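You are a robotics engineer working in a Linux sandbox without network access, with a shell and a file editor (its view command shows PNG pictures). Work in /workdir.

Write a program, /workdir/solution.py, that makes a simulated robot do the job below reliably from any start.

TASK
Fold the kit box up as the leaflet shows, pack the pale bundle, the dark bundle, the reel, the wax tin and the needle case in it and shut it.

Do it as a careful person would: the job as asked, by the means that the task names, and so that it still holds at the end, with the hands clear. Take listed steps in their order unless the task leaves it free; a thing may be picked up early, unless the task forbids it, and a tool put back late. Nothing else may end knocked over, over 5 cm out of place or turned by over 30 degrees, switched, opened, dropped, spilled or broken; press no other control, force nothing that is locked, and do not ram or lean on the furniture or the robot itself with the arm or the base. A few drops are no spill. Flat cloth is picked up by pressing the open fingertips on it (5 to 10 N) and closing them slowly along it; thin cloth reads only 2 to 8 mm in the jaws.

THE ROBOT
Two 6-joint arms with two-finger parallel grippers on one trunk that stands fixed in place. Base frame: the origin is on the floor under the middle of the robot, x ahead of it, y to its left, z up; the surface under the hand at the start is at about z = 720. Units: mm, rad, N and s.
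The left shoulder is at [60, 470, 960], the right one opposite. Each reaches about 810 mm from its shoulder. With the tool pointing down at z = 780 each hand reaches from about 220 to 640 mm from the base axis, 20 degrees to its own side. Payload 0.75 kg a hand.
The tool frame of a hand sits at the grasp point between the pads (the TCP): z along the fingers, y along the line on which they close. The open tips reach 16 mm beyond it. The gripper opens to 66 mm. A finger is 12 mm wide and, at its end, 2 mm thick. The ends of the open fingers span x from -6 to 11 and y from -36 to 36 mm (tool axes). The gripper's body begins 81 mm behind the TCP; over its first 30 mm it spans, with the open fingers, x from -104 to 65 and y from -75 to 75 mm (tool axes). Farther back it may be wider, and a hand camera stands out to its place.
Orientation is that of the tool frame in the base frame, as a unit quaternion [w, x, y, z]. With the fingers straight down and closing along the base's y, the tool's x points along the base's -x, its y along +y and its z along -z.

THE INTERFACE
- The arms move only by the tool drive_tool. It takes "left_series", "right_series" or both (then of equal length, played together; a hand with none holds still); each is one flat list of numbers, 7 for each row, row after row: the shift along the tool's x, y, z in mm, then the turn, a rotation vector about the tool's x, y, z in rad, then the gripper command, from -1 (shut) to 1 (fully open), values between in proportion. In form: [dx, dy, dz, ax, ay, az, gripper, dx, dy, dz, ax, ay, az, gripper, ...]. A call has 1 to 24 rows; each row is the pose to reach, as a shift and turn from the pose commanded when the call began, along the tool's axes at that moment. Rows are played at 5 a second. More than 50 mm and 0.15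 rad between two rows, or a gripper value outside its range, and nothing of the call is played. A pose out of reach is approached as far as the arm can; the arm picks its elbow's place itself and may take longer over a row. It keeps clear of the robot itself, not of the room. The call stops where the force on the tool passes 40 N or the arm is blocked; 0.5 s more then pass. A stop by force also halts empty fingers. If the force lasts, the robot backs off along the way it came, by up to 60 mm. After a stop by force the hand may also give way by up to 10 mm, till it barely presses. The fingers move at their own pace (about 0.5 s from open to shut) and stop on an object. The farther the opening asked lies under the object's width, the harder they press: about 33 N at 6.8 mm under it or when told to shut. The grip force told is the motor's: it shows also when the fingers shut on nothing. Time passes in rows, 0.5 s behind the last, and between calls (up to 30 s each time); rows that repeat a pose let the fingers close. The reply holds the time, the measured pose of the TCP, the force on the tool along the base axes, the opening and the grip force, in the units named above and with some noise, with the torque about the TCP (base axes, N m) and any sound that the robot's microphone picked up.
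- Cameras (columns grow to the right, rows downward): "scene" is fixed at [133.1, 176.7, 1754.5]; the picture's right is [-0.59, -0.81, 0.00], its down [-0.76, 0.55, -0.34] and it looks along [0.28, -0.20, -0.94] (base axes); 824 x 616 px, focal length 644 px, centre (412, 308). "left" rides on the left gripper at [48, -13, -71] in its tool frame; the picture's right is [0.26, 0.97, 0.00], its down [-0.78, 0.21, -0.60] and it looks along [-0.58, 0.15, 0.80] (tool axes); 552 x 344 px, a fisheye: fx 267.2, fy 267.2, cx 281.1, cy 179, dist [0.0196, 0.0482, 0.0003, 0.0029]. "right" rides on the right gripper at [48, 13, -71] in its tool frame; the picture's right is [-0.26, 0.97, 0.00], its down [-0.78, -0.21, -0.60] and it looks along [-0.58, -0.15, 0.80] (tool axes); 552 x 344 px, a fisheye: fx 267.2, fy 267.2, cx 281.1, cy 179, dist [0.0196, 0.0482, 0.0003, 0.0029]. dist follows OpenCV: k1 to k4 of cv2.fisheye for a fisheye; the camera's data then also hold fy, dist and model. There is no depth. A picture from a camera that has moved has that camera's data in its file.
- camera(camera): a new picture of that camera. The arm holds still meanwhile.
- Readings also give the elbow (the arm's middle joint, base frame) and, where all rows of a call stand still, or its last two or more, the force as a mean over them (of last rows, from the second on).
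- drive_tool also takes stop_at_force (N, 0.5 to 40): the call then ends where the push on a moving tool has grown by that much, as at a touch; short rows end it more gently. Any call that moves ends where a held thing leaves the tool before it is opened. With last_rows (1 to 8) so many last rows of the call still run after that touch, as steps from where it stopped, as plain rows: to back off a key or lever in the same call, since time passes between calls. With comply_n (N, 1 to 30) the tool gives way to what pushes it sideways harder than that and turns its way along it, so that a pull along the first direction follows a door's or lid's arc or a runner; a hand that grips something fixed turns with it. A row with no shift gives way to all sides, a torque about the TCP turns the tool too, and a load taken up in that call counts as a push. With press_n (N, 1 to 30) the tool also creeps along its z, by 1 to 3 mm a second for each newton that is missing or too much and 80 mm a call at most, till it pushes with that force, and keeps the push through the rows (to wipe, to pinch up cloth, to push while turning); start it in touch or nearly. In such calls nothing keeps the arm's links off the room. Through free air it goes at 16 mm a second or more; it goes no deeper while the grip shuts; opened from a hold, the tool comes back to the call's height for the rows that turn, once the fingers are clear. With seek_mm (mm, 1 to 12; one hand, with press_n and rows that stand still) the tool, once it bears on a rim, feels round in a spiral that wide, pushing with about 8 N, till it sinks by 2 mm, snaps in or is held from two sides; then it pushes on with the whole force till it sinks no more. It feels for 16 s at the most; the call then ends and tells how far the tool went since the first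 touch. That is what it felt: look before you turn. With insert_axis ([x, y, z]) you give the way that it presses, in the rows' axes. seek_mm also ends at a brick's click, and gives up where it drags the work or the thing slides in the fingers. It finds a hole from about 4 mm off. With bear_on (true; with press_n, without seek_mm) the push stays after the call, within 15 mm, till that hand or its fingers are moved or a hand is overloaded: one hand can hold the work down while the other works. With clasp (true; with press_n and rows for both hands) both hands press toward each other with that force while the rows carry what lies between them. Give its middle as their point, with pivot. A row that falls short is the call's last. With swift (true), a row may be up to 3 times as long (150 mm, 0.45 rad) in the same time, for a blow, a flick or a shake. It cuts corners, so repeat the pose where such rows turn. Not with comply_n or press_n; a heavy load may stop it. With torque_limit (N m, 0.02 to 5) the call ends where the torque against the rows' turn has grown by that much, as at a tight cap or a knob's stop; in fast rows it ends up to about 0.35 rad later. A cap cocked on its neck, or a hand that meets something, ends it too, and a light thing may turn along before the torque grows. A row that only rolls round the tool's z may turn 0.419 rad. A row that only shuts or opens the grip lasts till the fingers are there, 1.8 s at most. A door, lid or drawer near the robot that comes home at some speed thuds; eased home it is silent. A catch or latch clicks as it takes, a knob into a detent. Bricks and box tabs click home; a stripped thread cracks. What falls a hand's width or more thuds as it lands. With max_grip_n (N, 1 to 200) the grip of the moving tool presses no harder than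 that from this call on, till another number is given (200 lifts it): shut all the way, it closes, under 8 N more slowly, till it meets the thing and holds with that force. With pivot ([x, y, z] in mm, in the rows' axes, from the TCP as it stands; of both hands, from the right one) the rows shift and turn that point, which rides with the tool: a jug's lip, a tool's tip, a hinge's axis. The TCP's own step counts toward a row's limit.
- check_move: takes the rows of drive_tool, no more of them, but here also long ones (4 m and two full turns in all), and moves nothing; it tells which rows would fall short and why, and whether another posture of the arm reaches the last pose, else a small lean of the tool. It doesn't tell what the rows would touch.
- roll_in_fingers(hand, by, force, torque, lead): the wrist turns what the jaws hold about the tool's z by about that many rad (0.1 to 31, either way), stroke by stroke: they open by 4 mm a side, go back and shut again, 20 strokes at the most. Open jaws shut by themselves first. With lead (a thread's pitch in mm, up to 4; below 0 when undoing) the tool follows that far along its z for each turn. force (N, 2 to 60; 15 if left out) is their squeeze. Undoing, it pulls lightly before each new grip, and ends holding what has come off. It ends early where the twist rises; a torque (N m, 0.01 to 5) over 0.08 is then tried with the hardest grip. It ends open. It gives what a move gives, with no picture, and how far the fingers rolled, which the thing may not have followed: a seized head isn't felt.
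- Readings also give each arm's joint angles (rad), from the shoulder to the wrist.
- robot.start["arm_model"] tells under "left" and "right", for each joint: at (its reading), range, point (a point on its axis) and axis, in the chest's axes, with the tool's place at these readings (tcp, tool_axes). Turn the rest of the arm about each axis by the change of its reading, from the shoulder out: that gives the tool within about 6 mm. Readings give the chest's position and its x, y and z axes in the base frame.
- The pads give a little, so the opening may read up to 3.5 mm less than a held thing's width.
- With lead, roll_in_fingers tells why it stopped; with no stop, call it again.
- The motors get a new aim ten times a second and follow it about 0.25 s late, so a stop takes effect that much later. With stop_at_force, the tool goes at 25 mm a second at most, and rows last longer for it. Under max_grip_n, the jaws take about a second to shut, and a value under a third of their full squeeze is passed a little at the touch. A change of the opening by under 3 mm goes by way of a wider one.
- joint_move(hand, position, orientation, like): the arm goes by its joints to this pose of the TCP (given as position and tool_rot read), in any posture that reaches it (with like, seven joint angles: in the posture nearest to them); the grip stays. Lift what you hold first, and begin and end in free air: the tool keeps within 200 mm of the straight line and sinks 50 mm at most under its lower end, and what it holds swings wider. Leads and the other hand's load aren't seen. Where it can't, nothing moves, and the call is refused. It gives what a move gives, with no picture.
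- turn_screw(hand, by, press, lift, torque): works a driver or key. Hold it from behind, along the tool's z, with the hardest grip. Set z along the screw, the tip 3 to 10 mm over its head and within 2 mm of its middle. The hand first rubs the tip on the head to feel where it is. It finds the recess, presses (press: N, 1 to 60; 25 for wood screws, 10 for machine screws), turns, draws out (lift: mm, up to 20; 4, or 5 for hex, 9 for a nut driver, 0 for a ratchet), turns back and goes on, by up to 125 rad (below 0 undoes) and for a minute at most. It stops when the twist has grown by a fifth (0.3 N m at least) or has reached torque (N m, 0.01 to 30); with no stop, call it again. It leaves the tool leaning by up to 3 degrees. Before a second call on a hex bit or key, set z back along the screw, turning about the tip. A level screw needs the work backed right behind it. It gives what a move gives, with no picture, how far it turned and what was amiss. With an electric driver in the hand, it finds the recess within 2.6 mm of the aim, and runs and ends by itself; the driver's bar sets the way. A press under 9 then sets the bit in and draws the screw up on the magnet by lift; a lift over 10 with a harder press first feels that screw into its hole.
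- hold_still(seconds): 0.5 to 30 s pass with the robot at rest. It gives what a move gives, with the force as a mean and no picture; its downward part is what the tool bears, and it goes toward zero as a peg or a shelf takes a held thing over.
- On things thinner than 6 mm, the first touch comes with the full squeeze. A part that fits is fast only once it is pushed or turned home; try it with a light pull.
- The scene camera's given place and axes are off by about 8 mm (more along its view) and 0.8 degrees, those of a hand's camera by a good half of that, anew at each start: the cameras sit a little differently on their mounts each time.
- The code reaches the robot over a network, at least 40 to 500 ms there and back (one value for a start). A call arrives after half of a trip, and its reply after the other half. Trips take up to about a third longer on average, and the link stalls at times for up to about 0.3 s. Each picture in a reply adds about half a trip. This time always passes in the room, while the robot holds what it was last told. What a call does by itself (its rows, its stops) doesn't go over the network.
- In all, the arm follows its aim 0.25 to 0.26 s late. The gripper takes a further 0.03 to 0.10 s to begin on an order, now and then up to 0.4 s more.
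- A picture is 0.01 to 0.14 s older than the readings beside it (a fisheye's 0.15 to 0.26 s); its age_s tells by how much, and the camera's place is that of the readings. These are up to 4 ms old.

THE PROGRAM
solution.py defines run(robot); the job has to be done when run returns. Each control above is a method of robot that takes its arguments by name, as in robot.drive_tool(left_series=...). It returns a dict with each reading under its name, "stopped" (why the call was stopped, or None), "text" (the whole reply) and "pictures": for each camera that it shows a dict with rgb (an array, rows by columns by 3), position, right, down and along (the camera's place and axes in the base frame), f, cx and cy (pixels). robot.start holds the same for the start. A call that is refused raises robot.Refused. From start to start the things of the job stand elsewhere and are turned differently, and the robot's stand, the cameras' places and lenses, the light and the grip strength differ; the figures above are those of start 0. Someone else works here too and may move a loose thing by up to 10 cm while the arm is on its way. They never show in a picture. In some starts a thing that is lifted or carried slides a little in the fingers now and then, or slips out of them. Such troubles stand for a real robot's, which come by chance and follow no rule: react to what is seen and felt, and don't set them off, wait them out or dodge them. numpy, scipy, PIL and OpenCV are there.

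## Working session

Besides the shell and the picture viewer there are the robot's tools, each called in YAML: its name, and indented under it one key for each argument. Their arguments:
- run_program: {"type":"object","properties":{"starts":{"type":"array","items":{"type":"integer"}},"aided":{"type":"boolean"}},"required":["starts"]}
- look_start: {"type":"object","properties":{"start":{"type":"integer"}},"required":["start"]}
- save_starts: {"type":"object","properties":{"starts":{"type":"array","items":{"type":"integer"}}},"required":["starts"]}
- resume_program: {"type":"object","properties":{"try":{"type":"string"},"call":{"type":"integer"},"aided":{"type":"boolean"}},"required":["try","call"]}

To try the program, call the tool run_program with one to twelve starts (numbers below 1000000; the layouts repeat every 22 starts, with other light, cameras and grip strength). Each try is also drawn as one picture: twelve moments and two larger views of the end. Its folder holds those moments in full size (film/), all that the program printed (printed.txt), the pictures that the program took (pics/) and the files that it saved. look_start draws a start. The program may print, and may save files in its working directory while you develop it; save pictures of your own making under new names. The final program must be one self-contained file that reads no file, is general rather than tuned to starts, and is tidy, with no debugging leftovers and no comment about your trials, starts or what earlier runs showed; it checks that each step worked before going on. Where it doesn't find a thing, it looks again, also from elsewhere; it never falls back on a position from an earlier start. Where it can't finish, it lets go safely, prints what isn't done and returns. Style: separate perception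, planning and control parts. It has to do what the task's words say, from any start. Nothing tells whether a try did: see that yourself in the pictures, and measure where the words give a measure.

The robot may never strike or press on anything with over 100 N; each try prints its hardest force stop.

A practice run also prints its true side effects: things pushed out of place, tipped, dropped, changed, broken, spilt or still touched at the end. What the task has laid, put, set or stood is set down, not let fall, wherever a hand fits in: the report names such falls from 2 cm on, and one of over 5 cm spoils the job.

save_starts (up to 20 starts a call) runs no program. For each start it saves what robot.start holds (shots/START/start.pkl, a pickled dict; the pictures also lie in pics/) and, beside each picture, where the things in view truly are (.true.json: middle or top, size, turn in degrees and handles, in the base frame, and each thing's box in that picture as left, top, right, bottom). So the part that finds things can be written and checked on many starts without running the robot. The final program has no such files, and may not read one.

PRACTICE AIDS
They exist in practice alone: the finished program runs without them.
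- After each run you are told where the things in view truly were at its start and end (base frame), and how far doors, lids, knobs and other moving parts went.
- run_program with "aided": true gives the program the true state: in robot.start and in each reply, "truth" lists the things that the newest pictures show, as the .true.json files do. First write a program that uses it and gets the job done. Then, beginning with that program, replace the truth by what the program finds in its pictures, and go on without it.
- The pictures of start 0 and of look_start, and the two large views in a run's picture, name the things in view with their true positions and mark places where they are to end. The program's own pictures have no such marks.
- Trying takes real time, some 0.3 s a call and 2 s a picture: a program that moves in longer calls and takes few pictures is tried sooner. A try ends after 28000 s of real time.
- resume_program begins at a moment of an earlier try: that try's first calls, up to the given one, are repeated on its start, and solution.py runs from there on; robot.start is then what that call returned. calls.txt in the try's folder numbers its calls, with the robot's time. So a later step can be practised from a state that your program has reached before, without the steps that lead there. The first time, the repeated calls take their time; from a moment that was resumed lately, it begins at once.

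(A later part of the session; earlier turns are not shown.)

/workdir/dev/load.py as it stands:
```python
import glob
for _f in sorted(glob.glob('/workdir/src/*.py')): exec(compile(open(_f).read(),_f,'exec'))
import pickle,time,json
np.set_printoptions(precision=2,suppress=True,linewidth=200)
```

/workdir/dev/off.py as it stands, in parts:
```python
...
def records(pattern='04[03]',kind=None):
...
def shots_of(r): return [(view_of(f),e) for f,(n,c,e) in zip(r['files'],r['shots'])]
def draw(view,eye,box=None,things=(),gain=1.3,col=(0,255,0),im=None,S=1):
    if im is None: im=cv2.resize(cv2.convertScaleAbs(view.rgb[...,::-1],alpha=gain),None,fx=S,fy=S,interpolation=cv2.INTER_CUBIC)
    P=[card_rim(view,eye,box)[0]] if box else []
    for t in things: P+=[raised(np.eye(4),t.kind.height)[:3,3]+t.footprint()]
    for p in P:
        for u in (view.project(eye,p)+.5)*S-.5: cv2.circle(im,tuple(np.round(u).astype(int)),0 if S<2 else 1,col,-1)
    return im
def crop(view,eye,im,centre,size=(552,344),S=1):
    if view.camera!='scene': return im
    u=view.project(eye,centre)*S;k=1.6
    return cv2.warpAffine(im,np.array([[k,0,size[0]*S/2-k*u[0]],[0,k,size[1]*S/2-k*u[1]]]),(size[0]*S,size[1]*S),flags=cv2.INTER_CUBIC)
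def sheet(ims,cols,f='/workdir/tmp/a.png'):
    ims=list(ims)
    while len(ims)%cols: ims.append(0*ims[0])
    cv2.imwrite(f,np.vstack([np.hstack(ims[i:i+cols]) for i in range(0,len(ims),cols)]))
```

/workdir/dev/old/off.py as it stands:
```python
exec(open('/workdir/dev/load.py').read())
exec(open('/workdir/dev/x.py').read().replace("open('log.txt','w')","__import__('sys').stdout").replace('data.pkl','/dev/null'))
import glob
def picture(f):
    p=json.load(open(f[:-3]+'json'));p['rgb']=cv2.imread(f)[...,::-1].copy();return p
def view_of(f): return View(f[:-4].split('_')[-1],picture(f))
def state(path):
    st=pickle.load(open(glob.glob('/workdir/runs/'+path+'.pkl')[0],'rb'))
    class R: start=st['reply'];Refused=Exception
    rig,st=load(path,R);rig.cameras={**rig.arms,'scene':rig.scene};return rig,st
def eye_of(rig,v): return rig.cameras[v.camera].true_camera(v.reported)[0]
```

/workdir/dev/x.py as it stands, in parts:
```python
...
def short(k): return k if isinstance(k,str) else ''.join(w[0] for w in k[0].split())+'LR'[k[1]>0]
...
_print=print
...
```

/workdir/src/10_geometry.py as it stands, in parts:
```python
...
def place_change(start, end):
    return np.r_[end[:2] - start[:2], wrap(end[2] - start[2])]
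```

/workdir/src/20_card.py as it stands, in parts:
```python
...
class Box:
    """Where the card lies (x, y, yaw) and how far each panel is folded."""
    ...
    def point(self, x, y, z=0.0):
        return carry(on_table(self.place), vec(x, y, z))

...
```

```bash
cd /workdir; cat src/80_fold.py src/85_pack.py src/90_job.py
```

```text
# ======================================================================================
# Control: folding
# ======================================================================================

class Folder:
    """Works the card with both hands: mostly one holds it down while the other folds."""

    HOLD = 22.0

    def __init__(self, rig, eyes):
        self.rig, self.eyes, self.room = rig, eyes, rig.room
        self.front_hand = front_hand(self.box)
        self.lid_hand = other(self.front_hand)

    @property
    def box(self):
        return self.room.box

    def sparing_all(self, but=()):
        return self.room.sparing(name for name in self.box.standing() if name not in but)

    def on_card(self, hand, xs, ys):
        return [step for x in xs for y in ys for step in pressing_poses(self.rig.arms[hand], self.box.point(x, y, THICK))]

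    def press(self, hand, step, force):
        """Come down to a step, shut the fingers and stand them on the card."""
        rig = self.rig
        rig.approach(hand, step.tool, step.opening)
        if step.opening:
            rig.move(hand, Step(step.tool, pace=4), *[Step(step.tool, opening=0.0)] * 4)
        rig.move(hand, Step(step.tool, -2 * EZ, pace=4), Step(step.tool, -9 * EZ))
        rig.accept(hand)
        rig.move(hand, Step(raised(rig.tool(hand), -0.3), -force * EZ))

    def drag(self, place):
        """Slide the card over the table under a finger of each hand; the one that it turns about presses less."""
        rig, hands, room = self.rig, (self.front_hand, self.lid_hand), self.sparing_all()
        start, change = self.box.place.copy(), place_change(self.box.place, place)
        spots = (-40, 200) if not self.box.standing() else (10, 200) if self.box.folds["back"] < 8 else (-30, 50)
        motion = on_table(place) @ inverse(on_table(start))
        holds = [[step for step in self.on_card(hand, [0], [y]) if rig.arms[hand].margin(rig.arms[hand].joints_for(motion @ step.tool)) > 0.05]
                 or self.on_card(hand, [0], [y]) for hand, y in zip(hands, spots)]
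        first, second = plan_team(*(rig.arms[hand] for hand in hands), room, lambda step: [step], holds[1], holds[0])
        ways = np.array([np.linalg.norm((motion @ step.tool - step.tool)[:3, 3]) for step in (first, second)])
        count, aims = 2 + int((np.linalg.norm(change[:2]) + 3.5 * abs(change[2])) / 10), {}
        for hand, step, force in zip(hands, (first, second), 3 + 8 * ways / ways.max()):
            self.press(hand, step, force)
            held = inverse(on_table(start)) @ rig.goal(hand)
            tools = [on_table(start + change * share) @ held for share in np.linspace(0, 1, count)]
            aims[hand] = [Aim(rig.arms[hand].joints_for(b), 0.0, 4 * unit(carry(b, TIP) - carry(a, TIP)) - force * EZ)
                          for a, b in zip(tools, tools[1:])]
        self.box.place[:] = place
        rig.play(aims)
        for _ in range(4):
            lags = {hand: rig.lag(hand) * (1, 1, 0) for hand in hands}
            if max(np.linalg.norm(lag) for lag in lags.values()) < 5:
                break
            rig.play({hand: [rig.drives[hand].aim._replace(push=rig.drives[hand].aim.push - 0.3 * lag)] * 2
                      for hand, lag in lags.items()})
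        rig.play({hand: rig.line(hand, Step(raised(rig.tool(hand), 6), pace=6), Step(raised(rig.tool(hand), 70)))
                  for hand in hands})
        for hand in hands:
            rig.retire(hand)

    def stroke(self, hand, *steps):
        """Move one hand while the other, which holds the card down, leans against its push."""
        aims, held = self.rig.line(hand, *steps), self.rig.drives[other(hand)].aim
        counter = [held._replace(push=-0.5 * goal.push * (1, 1, 0) - self.HOLD * EZ) for goal in aims]
        self.rig.play({hand: aims, other(hand): counter})

    def follow(self, hand, steps, stages, sag=np.inf):
        """Play a stroke in stages, pushing harder or less hard by how far the hand trails or leads."""
        correction = np.zeros(3)
        for stage in np.array_split(np.arange(len(steps)), min(stages, len(steps))):
            self.stroke(hand, *[steps[k]._replace(push=steps[k].push + correction) for k in stage])
            if self.rig.lag(hand)[2] < -sag:
                raise Setback("the card does not give way")
            correction = np.clip(correction - vec(0.25, 0.25, 0.8) * self.rig.lag(hand), vec(-4, -4, -8), 4)

    def team_up(self, hand, plan, holds, panels):
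        """Bring one hand over the start of its stroke on these panels and the other to one of the holds; gives the style."""
        rig = self.rig
        style, hold = plan_team(rig.arms[hand], rig.arms[other(hand)], self.sparing_all(panels), plan, holds)
        self.press(other(hand), hold, self.HOLD)
        rig.approach(hand, plan(style)[0].tool, plan(style)[0].opening)
        return style

    def let_go(self, hand, opening=None):
        rig, holder = self.rig, other(hand)
        rig.rise(hand, 60)
        rig.retire(hand)
        if opening:
            rig.accept(holder)
            rig.move(holder, Step(rig.tool(holder)), *[Step(rig.tool(holder), opening=opening)] * 4)
        rig.rise(holder, 70)
        rig.retire(holder)

    def catch_edge(self, hand, style, crease, edge, steps):
        """Slide the outer pad over the table against an edge that lies flat, and carry that along the steps."""
        rig, touch = self.rig, hook_step(style, crease, edge, 0, 0)
        rig.move(hand, hook_step(style, crease, edge, 6, 0, -4 * EZ), hook_step(style, crease, edge, 6, 0, -11 * EZ))
        for shove in (8, 10, 12, 14, 16):
            rig.accept(hand)
            self.stroke(hand, Step(shifted(rig.tool(hand), -1.5 * crease.out), -shove * crease.out - (6 if shove < 12 else 2) * EZ))
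            if (rig.tool(hand) - touch.tool)[:3, 3] @ crease.out < 1.0:
                break
        offset = carry(rig.tool(hand), TIP) - carry(touch.tool, TIP)
        rig.accept(hand)
        self.stroke(hand, *[step._replace(tool=shifted(step.tool, offset)) for step in steps])
        self.stroke(hand, Step(raised(rig.goal(hand), 5), pace=12), hook_step(style, crease, edge, 10, 30)._replace(pace=12))

    def lift_edge(self, hand, name, offset, holds):
        """Raise a flat panel by its edge, `offset` along the card from its middle, till a finger fits under it."""
        def plan(style, catch=CATCHES[0]):
            crease = Crease(self.box, name, offset)
            return [hook_step(style, crease, crease.edge(), 6, 2)] + lift_steps(style, crease, catch)

        if self.box.folds[name] >= LIFTED:
            return
        style = self.team_up(hand, plan, holds, [name] + ears_of(name))
        for catch in CATCHES:
            if (crease := Crease(self.box, name, offset)).rest < LIFTED:
                self.catch_edge(hand, style, crease, crease.edge(), plan(style, catch)[1:])
                self.eyes.glance(hand, [name])
        self.let_go(hand)
        if self.box.folds[name] < LIFTED:
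            raise Setback("the card's edge did not come up")

    def sweep(self, hand, name, offset, holds, angle, wait=0.0):
        """Carry a lifted panel over to this angle, keep it there for a while and let it spring back."""
        crease = Crease(self.box, name, offset)

        def plan(style):
            hook = hook_step(style, crease, crease.edge(), 6, max(2, crease.edge()[2] - TABLE - 14))
            return [hook] + [sweep_step(style, crease, value) for value in (70, 110, angle)]

        style = self.team_up(hand, plan, holds, [name] + ears_of(name))
        self.rig.move(hand, plan(style)[0])
        self.follow(hand, [sweep_step(style, crease, value) for value in [*np.linspace(crease.rest, angle, 12), *[angle] * 3]], 5)
        if wait:
            self.rig.robot.hold_still(seconds=wait)
        self.box.folds[name] = crease.rest = crease.rest_after(angle)
        back = [sweep_step(style, crease, value) for value in np.linspace(angle, crease.rest - 10, 5)[1:]]
        self.stroke(hand, *[step._replace(pace=10) for step in back[:-1]], back[-1]._replace(push=NO_PUSH))
        self.let_go(hand)

    def fold_side(self, name):
        """The hold lies about in line with the lifting finger, or the card would turn."""
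        hand, sign, again = self.front_hand, name[1], self.box.folds[name] > 60
        offset, x, y = (0, -45, 25) if self.box.faces_robot(sign) else (-25, -15, 0)
        self.lift_edge(hand, name, offset, self.on_card(self.lid_hand, [x * sign], [y]))
        self.sweep(hand, name, -30, self.on_card(self.lid_hand, (-45 * sign, -20 * sign), (15, 45)), 157 + 3 * again, 6 + 6 * again)

    def fold_wing(self, name):
        sign, again = name[1], self.box.folds[name] > 60
        if self.box.faces_robot(sign):
            self.lift_edge(self.front_hand, name, -18, self.on_card(self.lid_hand, [-45 * sign], (215, 225)))
        else:
            self.lift_edge(self.lid_hand, name, 25, self.on_card(self.front_hand, (-20 * sign, -45 * sign), (205, 220)))
        holds = self.on_card(self.front_hand, (-25 * sign, -50 * sign), (175, 195))
        self.sweep(self.lid_hand, name, 35, holds, 163, 3 + 9 * again)

    def fold_flap(self):
        """The flap is folded only so far that it will spring against the front wall and hold the lid shut."""
        hand, holds = self.lid_hand, self.on_card(self.front_hand, [0], (160, 185))
        self.lift_edge(hand, "flap", 0, holds)
        self.sweep(hand, "flap", 0, holds, 103)

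    def fold_ear(self, name):
        """One hand clamps the side wall, the other folds its ear."""
        side, back, again = PANELS[name].parent, name[0] == "back ear", self.box.folds[name] > 60
        hand, clamped = self.lid_hand if back else self.front_hand, self.box.folded({side: CLAMPED})
        overfold = 172 if back or again else 163
        holds = [step for y in (0, 14, 28) for step in clamping_poses(
            Crease(self.box, side), self.box.point(side[1] * SIDE_X, -y if back else y, THICK))]
        touched = [side, name] + [ear for ear in ears_of(side) if abs(self.box.folds[ear]) < 12]
        style = self.team_up(hand, lambda style: sum(ear_steps(style, clamped, name, overfold)[:2], []), holds, touched)
        circle, squeeze, retreat = ear_steps(style, clamped, name, overfold)
        self.follow(hand, circle, 3)
        self.box.folds[name] = 94.0
        self.stroke(hand, *squeeze, *squeeze[-1:] * (1 + 10 * back))
        self.stroke(hand, *retreat)
        self.let_go(hand, 40.0)

    def raise_front(self):
        hand, crease = self.front_hand, Crease(self.box, "front")
        style = self.team_up(hand, lambda style: [hook_step(style, crease, self.box.edge(FRONT), 6, 2)]
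                             + front_rise_steps(style, self.box), self.on_card(self.lid_hand, [0], (0, 25)), FRONT + EARS[:2])
        for catch in CATCHES:
            if self.box.edge(FRONT)[2] < TABLE + 10:
                steps = front_lift_steps(style, self.box, catch)
                self.catch_edge(hand, style, Crease(self.box, "front"), self.box.edge(FRONT), steps)
                self.eyes.glance(hand, FRONT)
        if (edge := self.box.edge(FRONT))[2] >= TABLE + 10:
            height = max(2, edge[2] - TABLE - 16)
            self.rig.move(hand, hook_step(style, crease, edge, 10, height + 25), hook_step(style, crease, edge, 6, height))
            steps = front_rise_steps(style, self.box)
            self.follow(hand, steps, 3)
            self.box.folds.update(zip(FRONT, (45.0, 12.0, 3.0)))
            self.stroke(hand, *[step._replace(push=NO_PUSH) for step in steps[-2::-1]], steps[0]._replace(push=NO_PUSH))
        self.let_go(hand)

    def roll_over(self):
        """Roll the inner wall over the front ears and push its tabs to their slots."""
        rig, hand, box = self.rig, self.front_hand, self.box
        style = self.team_up(hand, lambda style: roll_up_steps(style, box) + roll_down_steps(style, box, 40),
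                             self.on_card(other(hand), [0], (45, 60)), FRONT + EARS[:2] + [("tab", s) for s in SIGNS])
        self.follow(hand, roll_up_steps(style, box), 3)
        radius = 39.5 + rig.lag(hand) @ box.way(0, sind(66), cosd(66))
        self.follow(hand, roll_down_steps(style, box, radius), 6)
        for step in roll_home_steps(style, box):
            self.stroke(hand, step, step)
        box.folds.update(dict.fromkeys(FRONT, 89.0))
        rig.accept(hand)
        self.stroke(hand, Step(shifted(rig.tool(hand), box.way(0, 8)), pace=3))
        self.let_go(hand)

    def seat_tabs(self):
        """Press on the ridge till the tabs click home."""
        rig, hand = self.rig, self.front_hand
        self.press(hand, easiest_step(rig.arms[hand], self.room, ridge_poses(self.box)), 12)
        for force in (18, 24):
            rig.move(hand, *[Step(rig.goal(hand), -force * EZ)] * 2)
        rig.rise(hand)
        rig.retire(hand)

    def lift_lid(self):
        """Crease the back wall, so that the lid stays off the table."""
        rig, hand = self.rig, self.lid_hand
        style = self.team_up(hand, lambda style: flap_steps(style, self.box), self.on_card(self.front_hand, [0], (-40, -20, 0)),
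                             ["flap"] + BACK + WINGS)
        over, around, grip, *steps = flap_steps(style, self.box)
        rig.move(hand, over, around, *[grip] * 4)
        self.box.folds.update(back=19.0, lid=10.0)
        self.follow(hand, steps, 4, 9)
        self.stroke(hand, *steps[-2:-5:-1])
        self.stroke(hand, *[steps[-4]._replace(opening=50.0)] * 3)
        self.let_go(hand)

    def shut_lid(self):
        """One hand brings the lid over; the other holds the box, then guides the flap in behind the front wall."""
        rig, hand, holder, box = self.rig, self.lid_hand, self.front_hand, self.box
        arm, helper = rig.arms[hand], rig.arms[holder]

        def plan(style):
            return raising_steps(style, box) + [lid_step(style, box, (90, 80))]

        style = easiest(arm, self.room, plan, SHUTTING_STYLES)
        for _ in range(2):
            tuck = easiest_step(helper, self.room, tucking_poses(box), stroke_body(arm, plan(style)[-1:]))
            style = easiest(arm, self.room, plan, SHUTTING_STYLES, stroke_body(helper, [tuck]))
        hold = max(ridge_poses(box, 40), key=lambda step: np.trace(step.tool[:3, :3].T @ tuck.tool[:3, :3]))
        steps = raising_steps(style, box)
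        self.press(holder, hold, 18)
        rig.approach(hand, shifted(steps[0].tool, box.way(0, 50)), 0.0, 30, 0)
        box.folds.update(back=60.0, lid=30.0)
        for step in steps:
            rig.move(hand, step)
            if np.linalg.norm(rig.lag(hand)) > 18:
                raise Setback("the lid does not rise freely")
        rig.move(holder, Step(shifted(rig.tool(holder), box.way(0, -3, 6)), pace=6), Step(shifted(hold.tool, box.way(0, -45, 10))))
        rig.move(hand, lid_step(style, box, (90, 62)), lid_step(style, box, (90, 70)))
        self._tuck_flap(style, tuck.tool)
        for lid, force in ((85, 5), (90, 6), (90, 12)):
            rig.move(hand, *[lid_step(style, box, (90, lid), force)] * 2)
        box.folds.update(back=89.0, lid=92.0, flap=87.0)
        rig.move(hand, Step(raised(lid_step(style, box, (90, 90)).tool, 12), pace=4))
        rig.rise(hand, 70)
        rig.retire(hand)
        rig.retire(holder)

    def _tuck_flap(self, style, tuck):
        rig, hand, holder, box = self.rig, self.lid_hand, self.front_hand, self.box
        rig.move(holder, Step(shifted(tuck, box.way(0, -42, 4))))
        rig.settle(holder)
        extra = np.zeros(2)
        for gap, force in ((24, 1), (16, 2), (8, 3), (0, 4), (0, 4)):
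            push = box.way(0, force + extra[0], extra[1])
            rig.play({hand: rig.line(hand, lid_step(style, box, (90, 70), 1.5 + force)),
                      holder: rig.line(holder, Step(shifted(tuck, box.way(0, -gap, 7.5)), push, pace=5))})
            extra = np.clip(extra - vec(0.15 * rig.lag(holder) @ box.way(0, 1), 0.2 * rig.lag(holder)[2]), 0, 3)
        rig.move(holder, Step(tuck, box.way(0, 4 + extra[0] / 2, -10), pace=3))
        if tucked := rig.lag(holder) @ box.way(0, 1) > -3:
            for lid in (75, 80):
                rig.move(hand, lid_step(style, box, (90, lid), 5))
            tucked = rig.lag(hand)[2] < 4.5
        rig.move(holder, Step(shifted(rig.tool(holder), box.way(0, -6, 5)), pace=5), Step(shifted(rig.tool(holder), box.way(0, -70, 30))))
        if not tucked:
            self._let_lid_up(style)
            raise Setback("the flap does not go in behind the front wall")

    def _let_lid_up(self, style):
        """Go back with the lid and the back wall as they spring up."""
        self.rig.move(self.lid_hand, *[lid_step(style, self.box, folds, 0) for folds in ((88, 58), (75, 48), (58, 42), (45, 35))])
# ======================================================================================
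# Control: moving the things
# ======================================================================================

class Packer:
    """Takes things up and sets them down."""

    def __init__(self, rig, eyes):
        self.rig, self.eyes, self.room = rig, eyes, rig.room
        self.parked = set()

    def park(self, name):
        """Put a thing out of the way and within easy reach."""
        hand = hand_for(self.room.things[name])
        self.move(hand, name, lambda thing: parking_places(self.rig.arms[hand], self.room, thing, self.eyes.is_bare))
        self.parked.add(name)

    def pack(self, name):
        """Put a thing in the box; one that is awkward to reach is first brought nearer."""
        thing = self.room.things[name]
        hand = hand_for(thing)
        if name not in self.parked and plan_transfer(self.rig.arms[hand], self.room, thing, packing_places(self.room, thing)).ease < -2:
            self.park(name)
        self.parked.discard(name)
        self.move(hand, name, lambda thing: packing_places(self.room, thing))

    def move(self, hand, name, goals):
        rig = self.rig
        transfer = self._come_over(hand, name, goals)
        take, put = transfer.start.frame() @ transfer.hold, transfer.goal.frame() @ transfer.hold
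        steps = carrying_steps(rig.arms[hand], self.room, transfer)
        rig.move(hand, Step(backed(take, 34), opening=min(transfer.width + 24, OPEN), pace=16))
        rig.settle(hand)
        rig.move(hand, Step(take, pace=8))
        rig.settle(hand, 1.5)
        del self.room.things[name]
        rig.laden = hand
        rig.move(hand, *[Step(take, opening=0.0)] * 5)
        self._check_grip(hand, transfer)
        rig.move(hand, Step(raised(take, 8), pace=8), *steps, Step(raised(put, 32), pace=10))
        self._check_grip(hand, transfer)
        rig.settle(hand)
        rig.move(hand, Step(raised(put, 6), pace=7), Step(put, -3 * EZ, pace=3))
        rig.move(hand, *[Step(put, opening=transfer.width + 6)] * 4)
        self.room.things[name], rig.laden = transfer.goal, None
        rig.move(hand, Step(raised(put, 30), pace=8), Step(raised(put, 62)), Step(raised(backed(put, 40), 62), opening=OPEN))
        self.eyes.inspect(hand, name)
        rig.retire(hand)

    def _come_over(self, hand, name, goals):
        """Hover over a thing till it is seen where it was expected; gives the plan for moving it."""
        rig, arm = self.rig, self.rig.arms[hand]
        for _ in range(4):
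            thing = self.room.things[name]
            transfer = plan_transfer(arm, self.room, thing, goals(thing))
            if transfer.ease < -25:
                raise Setback(f"the {name} is out of reach")
            rig.travel(hand, arm.joints_for(backed(transfer.start.frame() @ transfer.hold, 75)), OPEN)
            self.eyes.inspect(hand, name)
            seen = self.room.things[name]
            moved = np.r_[seen.place[:2] - thing.place[:2], 0 if seen.round else wrap(seen.place[2] - thing.place[2], 180)]
            if abs(moved).max() < 12:
                start = Thing(name, transfer.start.place + moved, seen.base)
                return transfer._replace(start=start, change=transfer.change - moved)
        raise Setback(f"the {name} does not stay in one place")

    def _check_grip(self, hand, transfer):
        if not -6 < self.rig.width(hand) - transfer.width < 4:
            raise Setback(f"the {transfer.start.name} is not in the jaws")
# ======================================================================================
# The job: look, do the first step that is not done, and look again
# ======================================================================================

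Task = namedtuple("Task", "name act panels tries", defaults=((), 6))


class Job:
    def __init__(self, robot):
        self.rig = Rig(robot)
        self.room, self.eyes = self.rig.room, Eyes(self.rig)
        self.packer, self.folder = Packer(self.rig, self.eyes), None
        self.tries = Counter()

    def run(self):
        while task := next(self.open_tasks(), None):
            if self.tries[task.name] >= task.tries:
                raise Trouble(task.name)
            self.tries[task.name] += 1
            self.attempt(task.name, task.act)
            if task.panels and not any(self.attempt("look at the card", self.eyes.survey, task.panels) for _ in range(3)):
                raise Trouble("find the card again")

    def attempt(self, name, act, *arguments):
        try:
            act(*arguments)
            return True
        except Setback as setback:
            print(f"Setback ({name}): {setback}")
            self.withdraw()
            return False

    def withdraw(self):
        for _ in range(4):
            try:
                return self.rig.withdraw()
            except Setback:
                continue
        raise Trouble("take the hands away")

    def prepare(self):
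        for hand in HANDS:
            self.rig.retire(hand)
        self.eyes.calibrate()
        self.folder = Folder(self.rig, self.eyes)

    def open_tasks(self):
        """What is still to do, in order; only the first of these is ever taken up."""
        if not self.folder:
            yield Task("find the flat card", self.prepare, tries=3)
        if missing := [name for name in KINDS if name not in self.room.things]:
            yield Task(f"find the {missing[0]}", self.eyes.search, tries=6)
        box, folder = self.room.box, self.folder
        if not box.latched():
            yield from self.fold_walls()
        if self.rig.clicks < 2 and self.tries["seat the tabs"] < 2:
            yield Task("seat the tabs", folder.seat_tabs, FRONT)
        if box.folds["back"] < 10 or not self.tries["raise the back wall"]:
            yield from self.fold_lid()
        for name, thing in ((name, self.room.things[name]) for name in KINDS):
            if not is_packed(box, thing):
                yield Task(f"pack the {name}", lambda: self.packer.pack(name), tries=6)
        if not box.shut():
            if box.folds["back"] < 40:
                yield from self.fold_ears(EARS[2:])
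            yield Task("shut the lid", folder.shut_lid, BACK + ["flap"])

    def make_room(self, within):
        box = self.room.box
        for name, thing in self.room.things.items():
            if spare_room(box, thing.footprint()).min() < 0 and not is_packed(box, thing):
                yield Task(f"put the {name} aside", lambda: self.packer.park(name))
        place = work_places(box)[0]
        change = place_change(box.place, place)
        if np.linalg.norm(change[:2]) > within or abs(change[2]) > within / 3:
            yield Task("bring the card within reach", lambda: self.folder.drag(place), ["floor"], 24)

    def fold_walls(self):
        box, folder = self.room.box, self.folder
        for side in flat_sides(box):
            yield from self.make_room(15 if box.folds[side] < LIFTED else 20)
            yield Task(f"fold side {side[1]:+}", lambda: folder.fold_side(side), [side] + ears_of(side))
        if box.folds["front"] < 30:
            yield from self.make_room(20)
            yield from self.fold_ears(EARS)
            yield Task("raise the front wall", folder.raise_front, FRONT)
        yield Task("roll the front wall over", folder.roll_over, FRONT)

    def fold_ears(self, ears):
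        """A back ear that stands out over the back wall's crease would jam it."""
        for ear in ears:
            if self.room.box.folds[ear] < (90 if ear[0] == "back ear" else 84):
                yield Task(f"fold {ear[0]} {ear[1]:+}", lambda: self.folder.fold_ear(ear), [ear], 5)

    def fold_lid(self):
        box, folder = self.room.box, self.folder
        if box.folds["back"] < 8:
            yield from self.make_room(22)
        for name in flat_lid_parts(box):
            if name == "flap":
                yield Task("fold the flap", folder.fold_flap, [name])
            yield Task(f"fold wing {name[1]:+}", lambda: folder.fold_wing(name), [name])
        yield from self.fold_ears(EARS[2:])
        yield Task("raise the back wall", folder.lift_lid, BACK)


def run(robot):
    job = Job(robot)
    try:
        job.run()
        print("The box is folded, packed and shut.")
    except Trouble as trouble:
        print(f"Not done: could not {trouble}; the steps after that are left undone.")
```

```bash
cd /workdir; cat dev/off.py dev/x.py; cat tmp/v1.py; pgrep -af python | head
```

```text
exec(open('/workdir/dev/load.py').read())
exec(open('/workdir/dev/x.py').read().replace("open('log.txt','w')","sys.stdout"))
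def picture(f):
    p=json.load(open(f[:-3]+'json'));p['rgb']=cv2.imread(f)[...,::-1].copy();return p
def view_of(f): return View(f[:-4].split('_')[-1],picture(f))
def truth_of(s): return {t['name']:t for f in glob.glob(f'/workdir/shots/{s}/pics/*.true.json') for t in json.load(open(f))['things']}
def looks(run):
    out=[]
    with open(run+'/looks.pkl','rb') as f:
        while True:
            try: out.append(pickle.load(f))
            except EOFError: return out
def records(pattern='04[03]',kind=None):
    out=[]
    for run in sorted(glob.glob(f'/workdir/runs/{pattern}_*')):
        if not os.path.exists(run+'/looks.pkl'): continue
        calls=[int(l.split()[0]) for l in open(run+'/calls.txt') if 'camera' in l]
        pics=sorted(glob.glob(run+'/pics/*.png'),key=lambda f:int(os.path.basename(f).split('_')[0]))[3:]
        m=dict(zip(calls,pics));last=None
        for k,r in enumerate(looks(run)):
            r['id']=f"{run[-12:-9] if run[-9]=='_' else run.split('/')[-1][:3]}.{run.split('start')[-1]}.{k}";r['files']=[m.get(n,'') for n,c,e in r['shots']];r['run']=run
            if all(f.endswith(c+'.png') for f,(n,c,e) in zip(r['files'],r['shots'])) and kind in(None,r['kind']): out.append(r)
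    return out
def shots_of(r): return [(view_of(f),e) for f,(n,c,e) in zip(r['files'],r['shots'])]
def draw(view,eye,box=None,things=(),gain=1.3,col=(0,255,0),im=None,S=1):
    if im is None: im=cv2.resize(cv2.convertScaleAbs(view.rgb[...,::-1],alpha=gain),None,fx=S,fy=S,interpolation=cv2.INTER_CUBIC)
    P=[card_rim(view,eye,box)[0]] if box else []
    for t in things: P+=[raised(np.eye(4),t.kind.height)[:3,3]+t.footprint()]
    for p in P:
        for u in (view.project(eye,p)+.5)*S-.5: cv2.circle(im,tuple(np.round(u).astype(int)),0 if S<2 else 1,col,-1)
    return im
def crop(view,eye,im,centre,size=(552,344),S=1):
    if view.camera!='scene': return im
    u=view.project(eye,centre)*S;k=1.6
    return cv2.warpAffine(im,np.array([[k,0,size[0]*S/2-k*u[0]],[0,k,size[1]*S/2-k*u[1]]]),(size[0]*S,size[1]*S),flags=cv2.INTER_CUBIC)
def sheet(ims,cols,f='/workdir/tmp/a.png'):
    ims=list(ims)
    while len(ims)%cols: ims.append(0*ims[0])
    cv2.imwrite(f,np.vstack([np.hstack(ims[i:i+cols]) for i in range(0,len(ims),cols)]))
# ---- experiment helpers ----
import pickle, time, os, glob, sys, traceback
np.set_printoptions(precision=1,suppress=True,linewidth=200)
LOG=open('log.txt','w')
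def log(*a):
    print(*a,file=LOG);LOG.flush()
FLAT={'left back ear':(-107.1,111.8),'back wall':(0,112.2),'left side':(-107.2,0),'front wall':(0,-112.2),'wall top':(0,-141.2),'inner wall':(0,-169.6),'right front ear':(107.1,-112.3),'left lid wing':(-96.9,222.7),'lid':(0,219.3),'left front ear':(-107.1,-112.3),'right back ear':(107.1,111.8),'right lid wing':(96.9,222.7),'lid flap':(0,321.6),'right side':(107.2,0),'':(0,0)}
NAMES={'left side':('side',-1),'right side':('side',1),'front wall':'front','wall top':'ridge','inner wall':'inner','back wall':'back','lid':'lid','lid flap':'flap','left front ear':('front ear',-1),'right front ear':('front ear',1),'left back ear':('back ear',-1),'right back ear':('back ear',1),'left lid wing':('wing',-1),'right lid wing':('wing',1),'':'floor'}
def truthfolds(T):
    F={NAMES[n[8:]]:t['now'] for n,t in T.items() if n.startswith('kit box') and 'now' in t}
    if 'back' not in F and 'kit box lid' in T and 'kit box' in T:
        p=Box((*T['kit box']['centre'][:2],T['kit box']['yaw'])).local(T['kit box lid']['pivot']);F['back']=float(np.degrees(np.arctan2(p[2]-1,p[1]-WALL_Y)))
    return F
def truthbox(T,old=None):
    "Box from a truth dict (true frame); folds not listed are kept from old"
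    folds=dict(old.folds) if old else {};new=truthfolds(T);folds.update(new)
    F=Box((0,0,0),folds).frames();a=[];b=[];seen=set(new)|{'floor'}
    for n,t in T.items():
        if n.startswith('kit box') and n[8:] in FLAT:
            p=k=NAMES[n[8:]];ok=True
            while p: ok&=p in seen or abs(folds.get(p,0))<1;p=PANELS[p].parent
            if ok: a.append(carry(F[k],vec(*FLAT[n[8:]],1.25))[:2]);b.append(t['centre'][:2])
    if len(a)<4: return Box(vec(*T['kit box']['centre'][:2],T['kit box']['yaw']),folds) if 'kit box' in T else Box((np.nan,)*3,folds)
    a=np.array(a);b=np.array(b);a0=a-a.mean(0);b0=b-b.mean(0)
    y=np.degrees(np.arctan2((a0[:,0]*b0[:,1]-a0[:,1]*b0[:,0]).sum(),(a0*b0).sum()))
    return Box(np.r_[b.mean(0)-turn(EZ,y)[:2,:2]@a.mean(0),y],folds)
def short(k): return k if isinstance(k,str) else ''.join(w[0] for w in k[0].split())+'LR'[k[1]>0]
def folds(b,only=None): return ' '.join(f'{short(k)}={v:.0f}' for k,v in b.folds.items() if (abs(v)>1.5 if only is None else abs(v-only.folds[k])>2))
class D: task=None;offset=np.eye(4);true=None;job=None;VISION=();PEEK=();n=0
def tocal(p): return np.r_[carry(D.offset,vec(*p[:2],0))[:2],p[2]+np.degrees(rotation_vector(D.offset[:3,:3])[2])]
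def union(shots): return {t['name']:t for v,_ in shots for t in v.truth}
def truththing(T,n):
    t=T[n];return Thing(n,tocal((*t['centre'][:2],t['yaw']+(90 if 'bundle' in n else 0))),max(0.,t['foot_top_z'][0]-TABLE))
class Spy:
    def __init__(s,r): s.r=r;s.count=0;s.start=r.start;s.Refused=r.Refused
    def __getattr__(s,n):
        f=getattr(s.r,n)
        def g(**k):
            s.count+=1
            try: s.last=r=f(**k)
            except s.Refused as e: log('   !! refused',s.count,n,str(e)[:200]);raise
            odd=[l for l in r['text'].split('\n') if l and not l.startswith(('stops so far','time','left_','right_','chest','left joints','right joints'))]
            if odd and n!='camera': log('   !!',s.count,n,str(odd)[:200])
            return r
        return g
_look=Rig.look
def look(s,c):
    v=_look(s,c);v.truth=s.robot.last.get('truth',[]);v.number=s.robot.count;return v
Rig.look=look
def record(kind,eyes,shots,what,**more):
    r=eyes.room
    with open('looks.pkl','ab') as f: pickle.dump(dict(kind=kind,what=what,shots=[(v.number,v.camera,e) for v,e in shots],box=(r.box.place.copy(),dict(r.box.folds)),things={n:(t.place.copy(),t.base) for n,t in r.things.items()},T=union(shots),offset=D.offset,task=D.task,mounts={h:a.true_mount() for h,a in eyes.rig.arms.items()},**more),f)
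_calibrate=Eyes.calibrate
def calibrate(s):
    _calibrate(s);T=union([s.shoot('scene')])
    if 'kit box' in T: t=truthbox(T);D.offset=on_table(s.room.box.place)@inverse(on_table(t.place));D.true=Box(s.room.box.place);log('cal',s.room.box.place,t.place)
    log('leaflet',s.room.leaflet.frame[:2,3],round(s.room.leaflet.width))
Eyes.calibrate=calibrate
_finish=Calibration.finish
def finish(s):
    g=_finish(s);log('good',[int(v) for v in g.values()],*[c.errors for c in s.cameras.values()]);return g
Calibration.finish=finish
_see={n:getattr(Eyes,n,None) for n in('see_card','see_things','see_thing')}
def see_card(s,shots,panels,*a):
    T=union(shots);box=s.room.box;t=None
    if T:
        t=truthbox(T,Box(box.place,{**D.true.folds,**{p:box.folds[p] for p in panels}}));t.place=box.place.copy() if np.isnan(t.place[0]) else tocal(t.place);D.true=t
    record('card',s,shots,panels,true=t and (t.place,t.folds));old=Box(box.place,box.folds)
    if 'card' in D.VISION: _see['see_card'](s,shots,panels,*a)
    else: box.place[:]=t.place;box.folds.update(t.folds)
    log('##' if len(shots)>1 else '  glance','t=%d'%s.rig.reply['time'],'#%d'%s.rig.robot.count,box.place,folds(box) if len(shots)>1 else folds(box,old),*(['| TRUE',place_change(box.place,t.place),folds(t,box)] if t and 'card' in D.VISION else []))
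def tell_things(s,T,names):
    for n in names:
        t=s.room.things.get(n);u=truththing(T,n) if n in T else None
        log('  thing',n,t and t.place,t and t.base,*(['| TRUE',place_change(t.place,u.place) if t else u.place] if u and 'things' in D.VISION else []),*(['tilt',T[n]['tilt']] if u and T[n]['tilt'] else []),*(['local',s.room.box.local(vec(*t.place[:2],0))[:2]] if t and t.base else []))
def see_things(s,shots):
    T=union(shots);record('things',s,shots,None)
    if 'things' in D.VISION: _see['see_things'](s,shots)
    else: s.room.things.update({n:truththing(T,n) for n in KINDS if n in T})
    tell_things(s,T,KINDS)
def see_thing(s,shot,n):
    T=union([shot]);record('thing',s,[shot],n)
    if 'things' in D.VISION: ok=_see['see_thing'](s,shot,n)
    elif ok:=n in T: s.room.things[n]=truththing(T,n)
    tell_things(s,T,[n]);return ok
Eyes.see_card,Eyes.see_things,Eyes.see_thing=see_card,see_things,see_thing
def callers():
    f=sys._getframe(2);out=[]
    while f: out.append(f.f_code.co_name);f=f.f_back
    return out
_play=Rig.play
def play(s,aims,**o):
    _play(s,aims,**o);c=callers()
    if set(c)&{'travel','settle','look','rise','approach'} or not s.room.box: return
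    tag=next(n for n in c if n not in('move','stroke','follow') or n=='move' and c.count('move')==1 and c[0]!='move') if c.count('move')<2 else 'carry'
    if 'pack' in c or 'park' in c: tag='carry'
    h=next(iter(aims)) if tag!='_tuck_flap' else list(aims)[-1];F=on_table(s.room.box.place);o=other(h);end=''
    if tag in D.PEEK:
        T={t['name']:t for k in(HANDS if tag in('shut_lid','_tuck_flap') else (h,)) for t in s.robot.camera(camera=k).get('truth',[])};b=s.room.box
        end=' '.join(f'{short(k)}={v:.0f}' for k,v in truthfolds(T).items() if abs(v-b.folds[k])>2)
        if k:=T.get('kit box'):
            d=place_change(b.place,tocal((*k['centre'][:2],k['yaw'])));end+=(f" tilt {k['tilt']}" if k['tilt'] else '')+(f' moved {d}' if abs(d).max()>3 else '')
    log(f'    {tag[:10]:10s}',h[0],carry(inverse(F),carry(s.tool(h),TIP)),'lag',s.lag(h)@F[:3,:3],'F',(np.array(s.reply[h+'_ft_force'])@F[:3,:3]).round().astype(int),'w',s.width(h),*(['| H',s.lag(o)@F[:3,:3]] if s.drives[o].aim.push[2]<-1 else []),'#%d'%s.robot.count,end)
Rig.play=play
_team=Folder.team_up
def team_up(s,h,*a):
    st=_team(s,h,*a);t=s.rig.goal(other(h));log('   ',h,st,'holder lean',np.degrees(np.arccos(-t[2,2])).round(),s.box.local(carry(t,TIP)));return st
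Folder.team_up=team_up
_over=Packer._come_over
def come_over(s,h,n,g):
    t=_over(s,h,n,g);log('   ',h,'ease %.0f'%t.ease,'lean %.0f'%np.degrees(np.arccos(-t.hold[2,2])),'width',t.width,t.start.place,'->',t.goal.place);return t
Packer._come_over=come_over
def save(job):
    rig=job.rig;r=rig.room;D.n+=1
    st=dict(errors={c:a.errors for c,a in job.eyes.cameras.items()},drives={h:{**d.__dict__,'arm':None,'aim':tuple(d.aim)} for h,d in rig.drives.items()},
        reply={k:v for k,v in rig.reply.items() if k not in('pictures','truth')},start={k:v for k,v in D.first.items() if k!='truth'},calls=rig.robot.count,offset=D.offset,box=r.box and r.box.__dict__,true=D.true and D.true.__dict__,
        things={n:(t.place,t.base) for n,t in r.things.items()},leaflet=r.leaflet.__dict__,tries=dict(job.tries),clicks=rig.clicks,parked=job.packer.parked,task=D.task,ready=bool(job.folder),
        searched=job.eyes.searched and (job.eyes.searched[0].__dict__,[(t.name,t.place,t.base) for t in job.eyes.searched[1]]),
        overviews=[(v.camera,{**v.lens},e) for v,e in job.eyes.overviews] if job.eyes.overviews is not getattr(D,'saved',None) else None)
    D.saved=job.eyes.overviews
    st['start']['pictures']={c:{**p,'rgb':None} for c,p in st['start']['pictures'].items()}
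    pickle.dump(st,open('st_%04d.pkl'%rig.robot.count,'wb'))
def restore(st,robot,folder):
    robot=Spy(robot);D.first=robot.start=st['start'];job=Job(robot);rig=job.rig;r=rig.room
    rig.reply=st['reply'];robot.count=st['calls'];D.offset=st['offset'];r.box=Box(**st['box']);D.true=st['true'] and Box(**st['true']);r.leaflet.__dict__.update(st['leaflet'])
    r.things.update({n:Thing(n,*v) for n,v in st['things'].items()});job.tries.update(st['tries']);rig.clicks=st['clicks'];job.packer.parked=st['parked'];job.folder=Folder(rig,job.eyes)
    for c,a in job.eyes.cameras.items(): a.errors=st['errors'][c]
    for h in HANDS: d=rig.drives[h];d.__dict__.update(st['drives'][h]);d.arm=rig.arms[h];d.aim=Aim(*d.aim)
    for f in sorted(glob.glob(folder+'/st_*.pkl')):
        if int(f[-8:-4])<=st['calls'] and (o:=pickle.load(open(f,'rb'))['overviews']): job.eyes.overviews=[(View(k,p),e) for k,p,e in o]
    job.eyes.searched=st['searched'] and (Box(**st['searched'][0]),[Thing(*t) for t in st['searched'][1]])
    return job
def resume(robot,path):
    f=glob.glob('/workdir/runs/'+path+'.pkl')[0];st=pickle.load(open(f,'rb'));log('resumed',f,st['reply']['time'],robot.start['time']);job=restore(st,robot,os.path.dirname(f))
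    job.tries[st['task'] if 'task' in st else max(st['tries'],key=list(st['tries']).index)]-=1;return job
_attempt=Job.attempt
def attempt(s,name,act,*a):
    if not a: D.task=name;save(s);log('==',name,s.tries[name],'t=%d'%s.rig.reply['time'],'#%d'%s.rig.robot.count)
    if name==getattr(D,'STOP',None): raise Trouble('stop')
    return _attempt(s,name,act,*a)
Job.attempt=attempt
_print=print
def print(*a,**k):
    _print(*a,**k)
    if not k and LOG is not sys.stdout: log('>>',*a)
def go(job):
    try: job.run();log('DONE t=%d'%job.rig.reply['time'])
    except Trouble as t: log('TROUBLE',t)
    except Exception: log('CRASH',traceback.format_exc())
def fresh(robot): D.first=robot.start;return Job(Spy(robot))
_plan_team=plan_team
def plan_team(arm,holder,room,plan,holds,styles=STYLES):
    t=time.time();s,h=_plan_team(arm,holder,room,plan,holds,styles)
    log('    team %.0f/%.0f gap %.0f cpu %.0f'%(comfort(arm,plan(s),room),comfort(holder,[h],room),gap_between(stroke_body(arm,plan(s)),stroke_body(holder,[h._replace(opening=0.)])).min(),time.time()-t));return s,h
exec(open('/workdir/dev/off.py').read())
R=records();_print(len(R),Counter((r['id'][:3],r['kind'],len(r['shots'])) for r in R))
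R={r['id']:r for r in R};ims=[]
for i in sys.argv[1:]:
    r=R[i];b=Box(*r['true'])
    for v,e in shots_of(r): ims.append(crop(v,e,draw(v,e,b),b.point(0,40,20)))
    _print(i,r['task'],folds(b))
sheet(ims,3)
10567 timeout 550 python3 dev/dry.py 17 18
```

```bash
cd /workdir; cat > tmp/v0.py <<'E'
exec(open('/workdir/dev/off.py').read())
for r in records('043'):
    if r['id'].split('.')[1]==sys.argv[1] and r['kind']=='card': _print(r['id'],len(r['shots']),r['task'],[short(p) for p in r['what']],place_change(r['box'][0],r['true'][0]),'|',' '.join(f"{short(k)} {r['box'][1][k]:.0f}>{v:.0f}" for k,v in r['true'][1].items() if abs(v-r['box'][1][k])>1.5))
E
python3 tmp/v0.py 150; python3 tmp/v0.py 141 | tail -n 30
```

```text
043.150.3 3 bring the card within reach ['floor'] [ 8.  -4.3 -0.2] | 
043.150.4 1 fold side +1 ['sR'] [-1.2 -0.4 -0.6] | sR 0>11
043.150.5 3 fold side +1 ['sR', 'feR', 'beR'] [-1.9 -0.7 -1. ] | feR 0>-12 beR 0>-12
043.150.6 3 bring the card within reach ['floor'] [ 0.3 -2.4 -0.7] | 
043.150.7 1 fold side -1 ['sL'] [ 1.4 -0.9  0.1] | sL 0>13
043.150.8 3 fold side -1 ['sL', 'feL', 'beL'] [1.8 0.3 0.2] | feL 0>-19 beL 0>-19
043.150.9 3 fold front ear -1 ['feL'] [ 3.1 -1.9 -0.3] | feL 94>90
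043.150.10 3 fold front ear +1 ['feR'] [ 3.  -0.5  0. ] | feR 94>86
043.150.11 3 fold back ear -1 ['beL'] [2.5 1.  0. ] | beL 94>92
043.150.12 3 fold back ear +1 ['beR'] [ 1.3  1.2 -0.4] | beR 94>98
043.150.13 1 raise the front wall ['front', 'ridge', 'inner'] [-0.  0.  0.] | front 0>13 ridge -0>6
043.150.14 3 raise the front wall ['front', 'ridge', 'inner'] [-1.1  1.1 -0.1] | ridge 12>8 inner 3>1
043.150.15 3 roll the front wall over ['front', 'ridge', 'inner'] [-0.4 -3.3 -1. ] | ridge 89>78 inner 89>101 sL 87>90 sR 86>90 feR 86>90
043.150.16 3 seat the tabs ['front', 'ridge', 'inner'] [-0.8 -2.6 -0.3] | ridge 78>91 inner 101>88
043.150.17 3 bring the card within reach ['floor'] [ 4.8 13.4 -1.6] | 
043.150.18 1 fold wing -1 ['wL'] [-3.6 -0.5 -1.2] | wL 0>12
043.150.19 3 fold wing -1 ['wL'] [-5.9 -5.6 -2.1] | wL 91>94
043.150.20 1 fold wing +1 ['wR'] [ 1.6 -0.9  1.2] | wR 0>16
043.150.21 3 fold wing +1 ['wR'] [ 0.4 -2.6  1. ] | wR 91>100
043.150.22 1 fold the flap ['flap'] [-0.1 -0.3 -0.1] | flap 0>9
043.150.23 1 fold the flap ['flap'] [-0.6 -0.3 -0.2] | flap 9>28
043.150.24 3 fold the flap ['flap'] [-1.3 -2.   0.1] | flap 55>50
043.150.25 3 bring the card within reach ['floor'] [ 6.  -6.5  0.3] | 
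043.150.26 3 raise the back wall ['back', 'lid'] [-1.1 -1.3  0.1] | lid 10>-1
043.150.37 3 shut the lid ['back', 'lid', 'flap'] [ 3.6 -4.  -1.1] | lid 92>95 flap 87>85 beL 92>90 beR 98>90
043.141.3 3 bring the card within reach ['floor'] [ 2.3 -4.6 -0.7] | 
043.141.4 1 fold side +1 ['sR'] [-0.3 -0.4 -0.3] | sR 0>12
043.141.5 3 fold side +1 ['sR', 'feR', 'beR'] [-4.3 -0.3 -2. ] | sR 88>83 feR 0>-3 beR 0>-3
043.141.6 3 bring the card within reach ['floor'] [ 0.9 -1.3 -0.8] | 
043.141.7 1 fold side -1 ['sL'] [ 1.6 -1.5  0.6] | sL 0>4
043.141.8 1 fold side -1 ['sL'] [ 0.1 -0.2  0. ] | sL 4>17
043.141.9 3 fold side -1 ['sL', 'feL', 'beL'] [0.  1.3 0.3] | feL 0>-14 beL 0>-14
043.141.10 3 fold front ear -1 ['feL'] [ 3.3 -2.6 -0. ] | feL 94>89
043.141.11 3 fold front ear +1 ['feR'] [ 0.8 -0.4 -0.5] | feR 94>88
043.141.12 3 fold back ear -1 ['beL'] [2.8 3.9 0.1] | beL 94>99
043.141.13 3 fold back ear +1 ['beR'] [ 7.5 -0.3  0.7] | sR 84>81 beR 94>102
043.141.14 1 raise the front wall ['front', 'ridge', 'inner'] [ 0.1 -0.3  0. ] | 
043.141.15 1 raise the front wall ['front', 'ridge', 'inner'] [ 0.2 -0.2 -0.1] | front 1>14 ridge -0>4
043.141.16 3 raise the front wall ['front', 'ridge', 'inner'] [-0.9  0.8 -0. ] | ridge 12>6 inner 3>1
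043.141.17 3 roll the front wall over ['front', 'ridge', 'inner'] [-0.4 -1.3 -0.7] | ridge 89>78 inner 89>101 sL 87>90 sR 81>89
043.141.18 3 seat the tabs ['front', 'ridge', 'inner'] [-1.7 -3.8 -0.4] | ridge 78>90 inner 101>90
043.141.19 3 bring the card within reach ['floor'] [ 4.2 10.8 -1.1] | 
043.141.20 1 fold wing -1 ['wL'] [-3.4 -1.1 -1. ] | wL 0>4
043.141.21 1 fold wing -1 ['wL'] [-0.6  0.  -0. ] | wL 4>18
043.141.22 3 fold wing -1 ['wL'] [-7.8 -2.9 -2. ] | wL 91>96
043.141.23 1 fold wing +1 ['wR'] [1.2 0.  0.7] | wR 0>18
043.141.24 3 fold wing +1 ['wR'] [ 0.5 -4.5  1. ] | wR 91>99
043.141.25 1 fold the flap ['flap'] [ 0.3  0.8 -0. ] | flap 0>11
043.141.26 3 fold the flap ['flap'] [-2.1 -3.9 -0.2] | 
043.141.27 3 bring the card within reach ['floor'] [ 2.6 -5.7 -0.6] | 
043.141.28 3 raise the back wall ['back', 'lid'] [-0.7 -0.5  0.5] | lid 10>-1
043.141.41 3 shut the lid ['back', 'lid', 'flap'] [ 5.8 -2.6  0.3] | back 89>52 lid 92>53 flap 87>26 beL 98>93 beR 101>92
043.141.42 3 shut the lid ['back', 'lid', 'flap'] [14.1  3.   0.6] | back 60>52 lid 30>53 beL 93>99 wL 96>93 beR 92>102
043.141.43 3 shut the lid ['back', 'lid', 'flap'] [12.6 -4.3 -4.8] | back 60>53 lid 30>53 wL 93>89
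043.141.48 3 shut the lid ['back', 'lid', 'flap'] [ 8.  -5.6 -1.6] | back 60>53 lid 30>53
```

```bash
cd /workdir; cat > tmp/v2.py <<'E'
exec(open('/workdir/dev/off.py').read())
R={r['id']:r for r in records()};ims=[]
for i in sys.argv[1:]:
    r=R[i];b=Box(*r['true'])
    for v,e in shots_of(r): ims.append(crop(v,e,draw(v,e,None,gain=1.5),b.point(0,40,20)))
sheet(ims,3)
E
python3 tmp/v2.py 043.150.8 043.150.12 043.150.14 043.150.26
```

```text
(no output)
```

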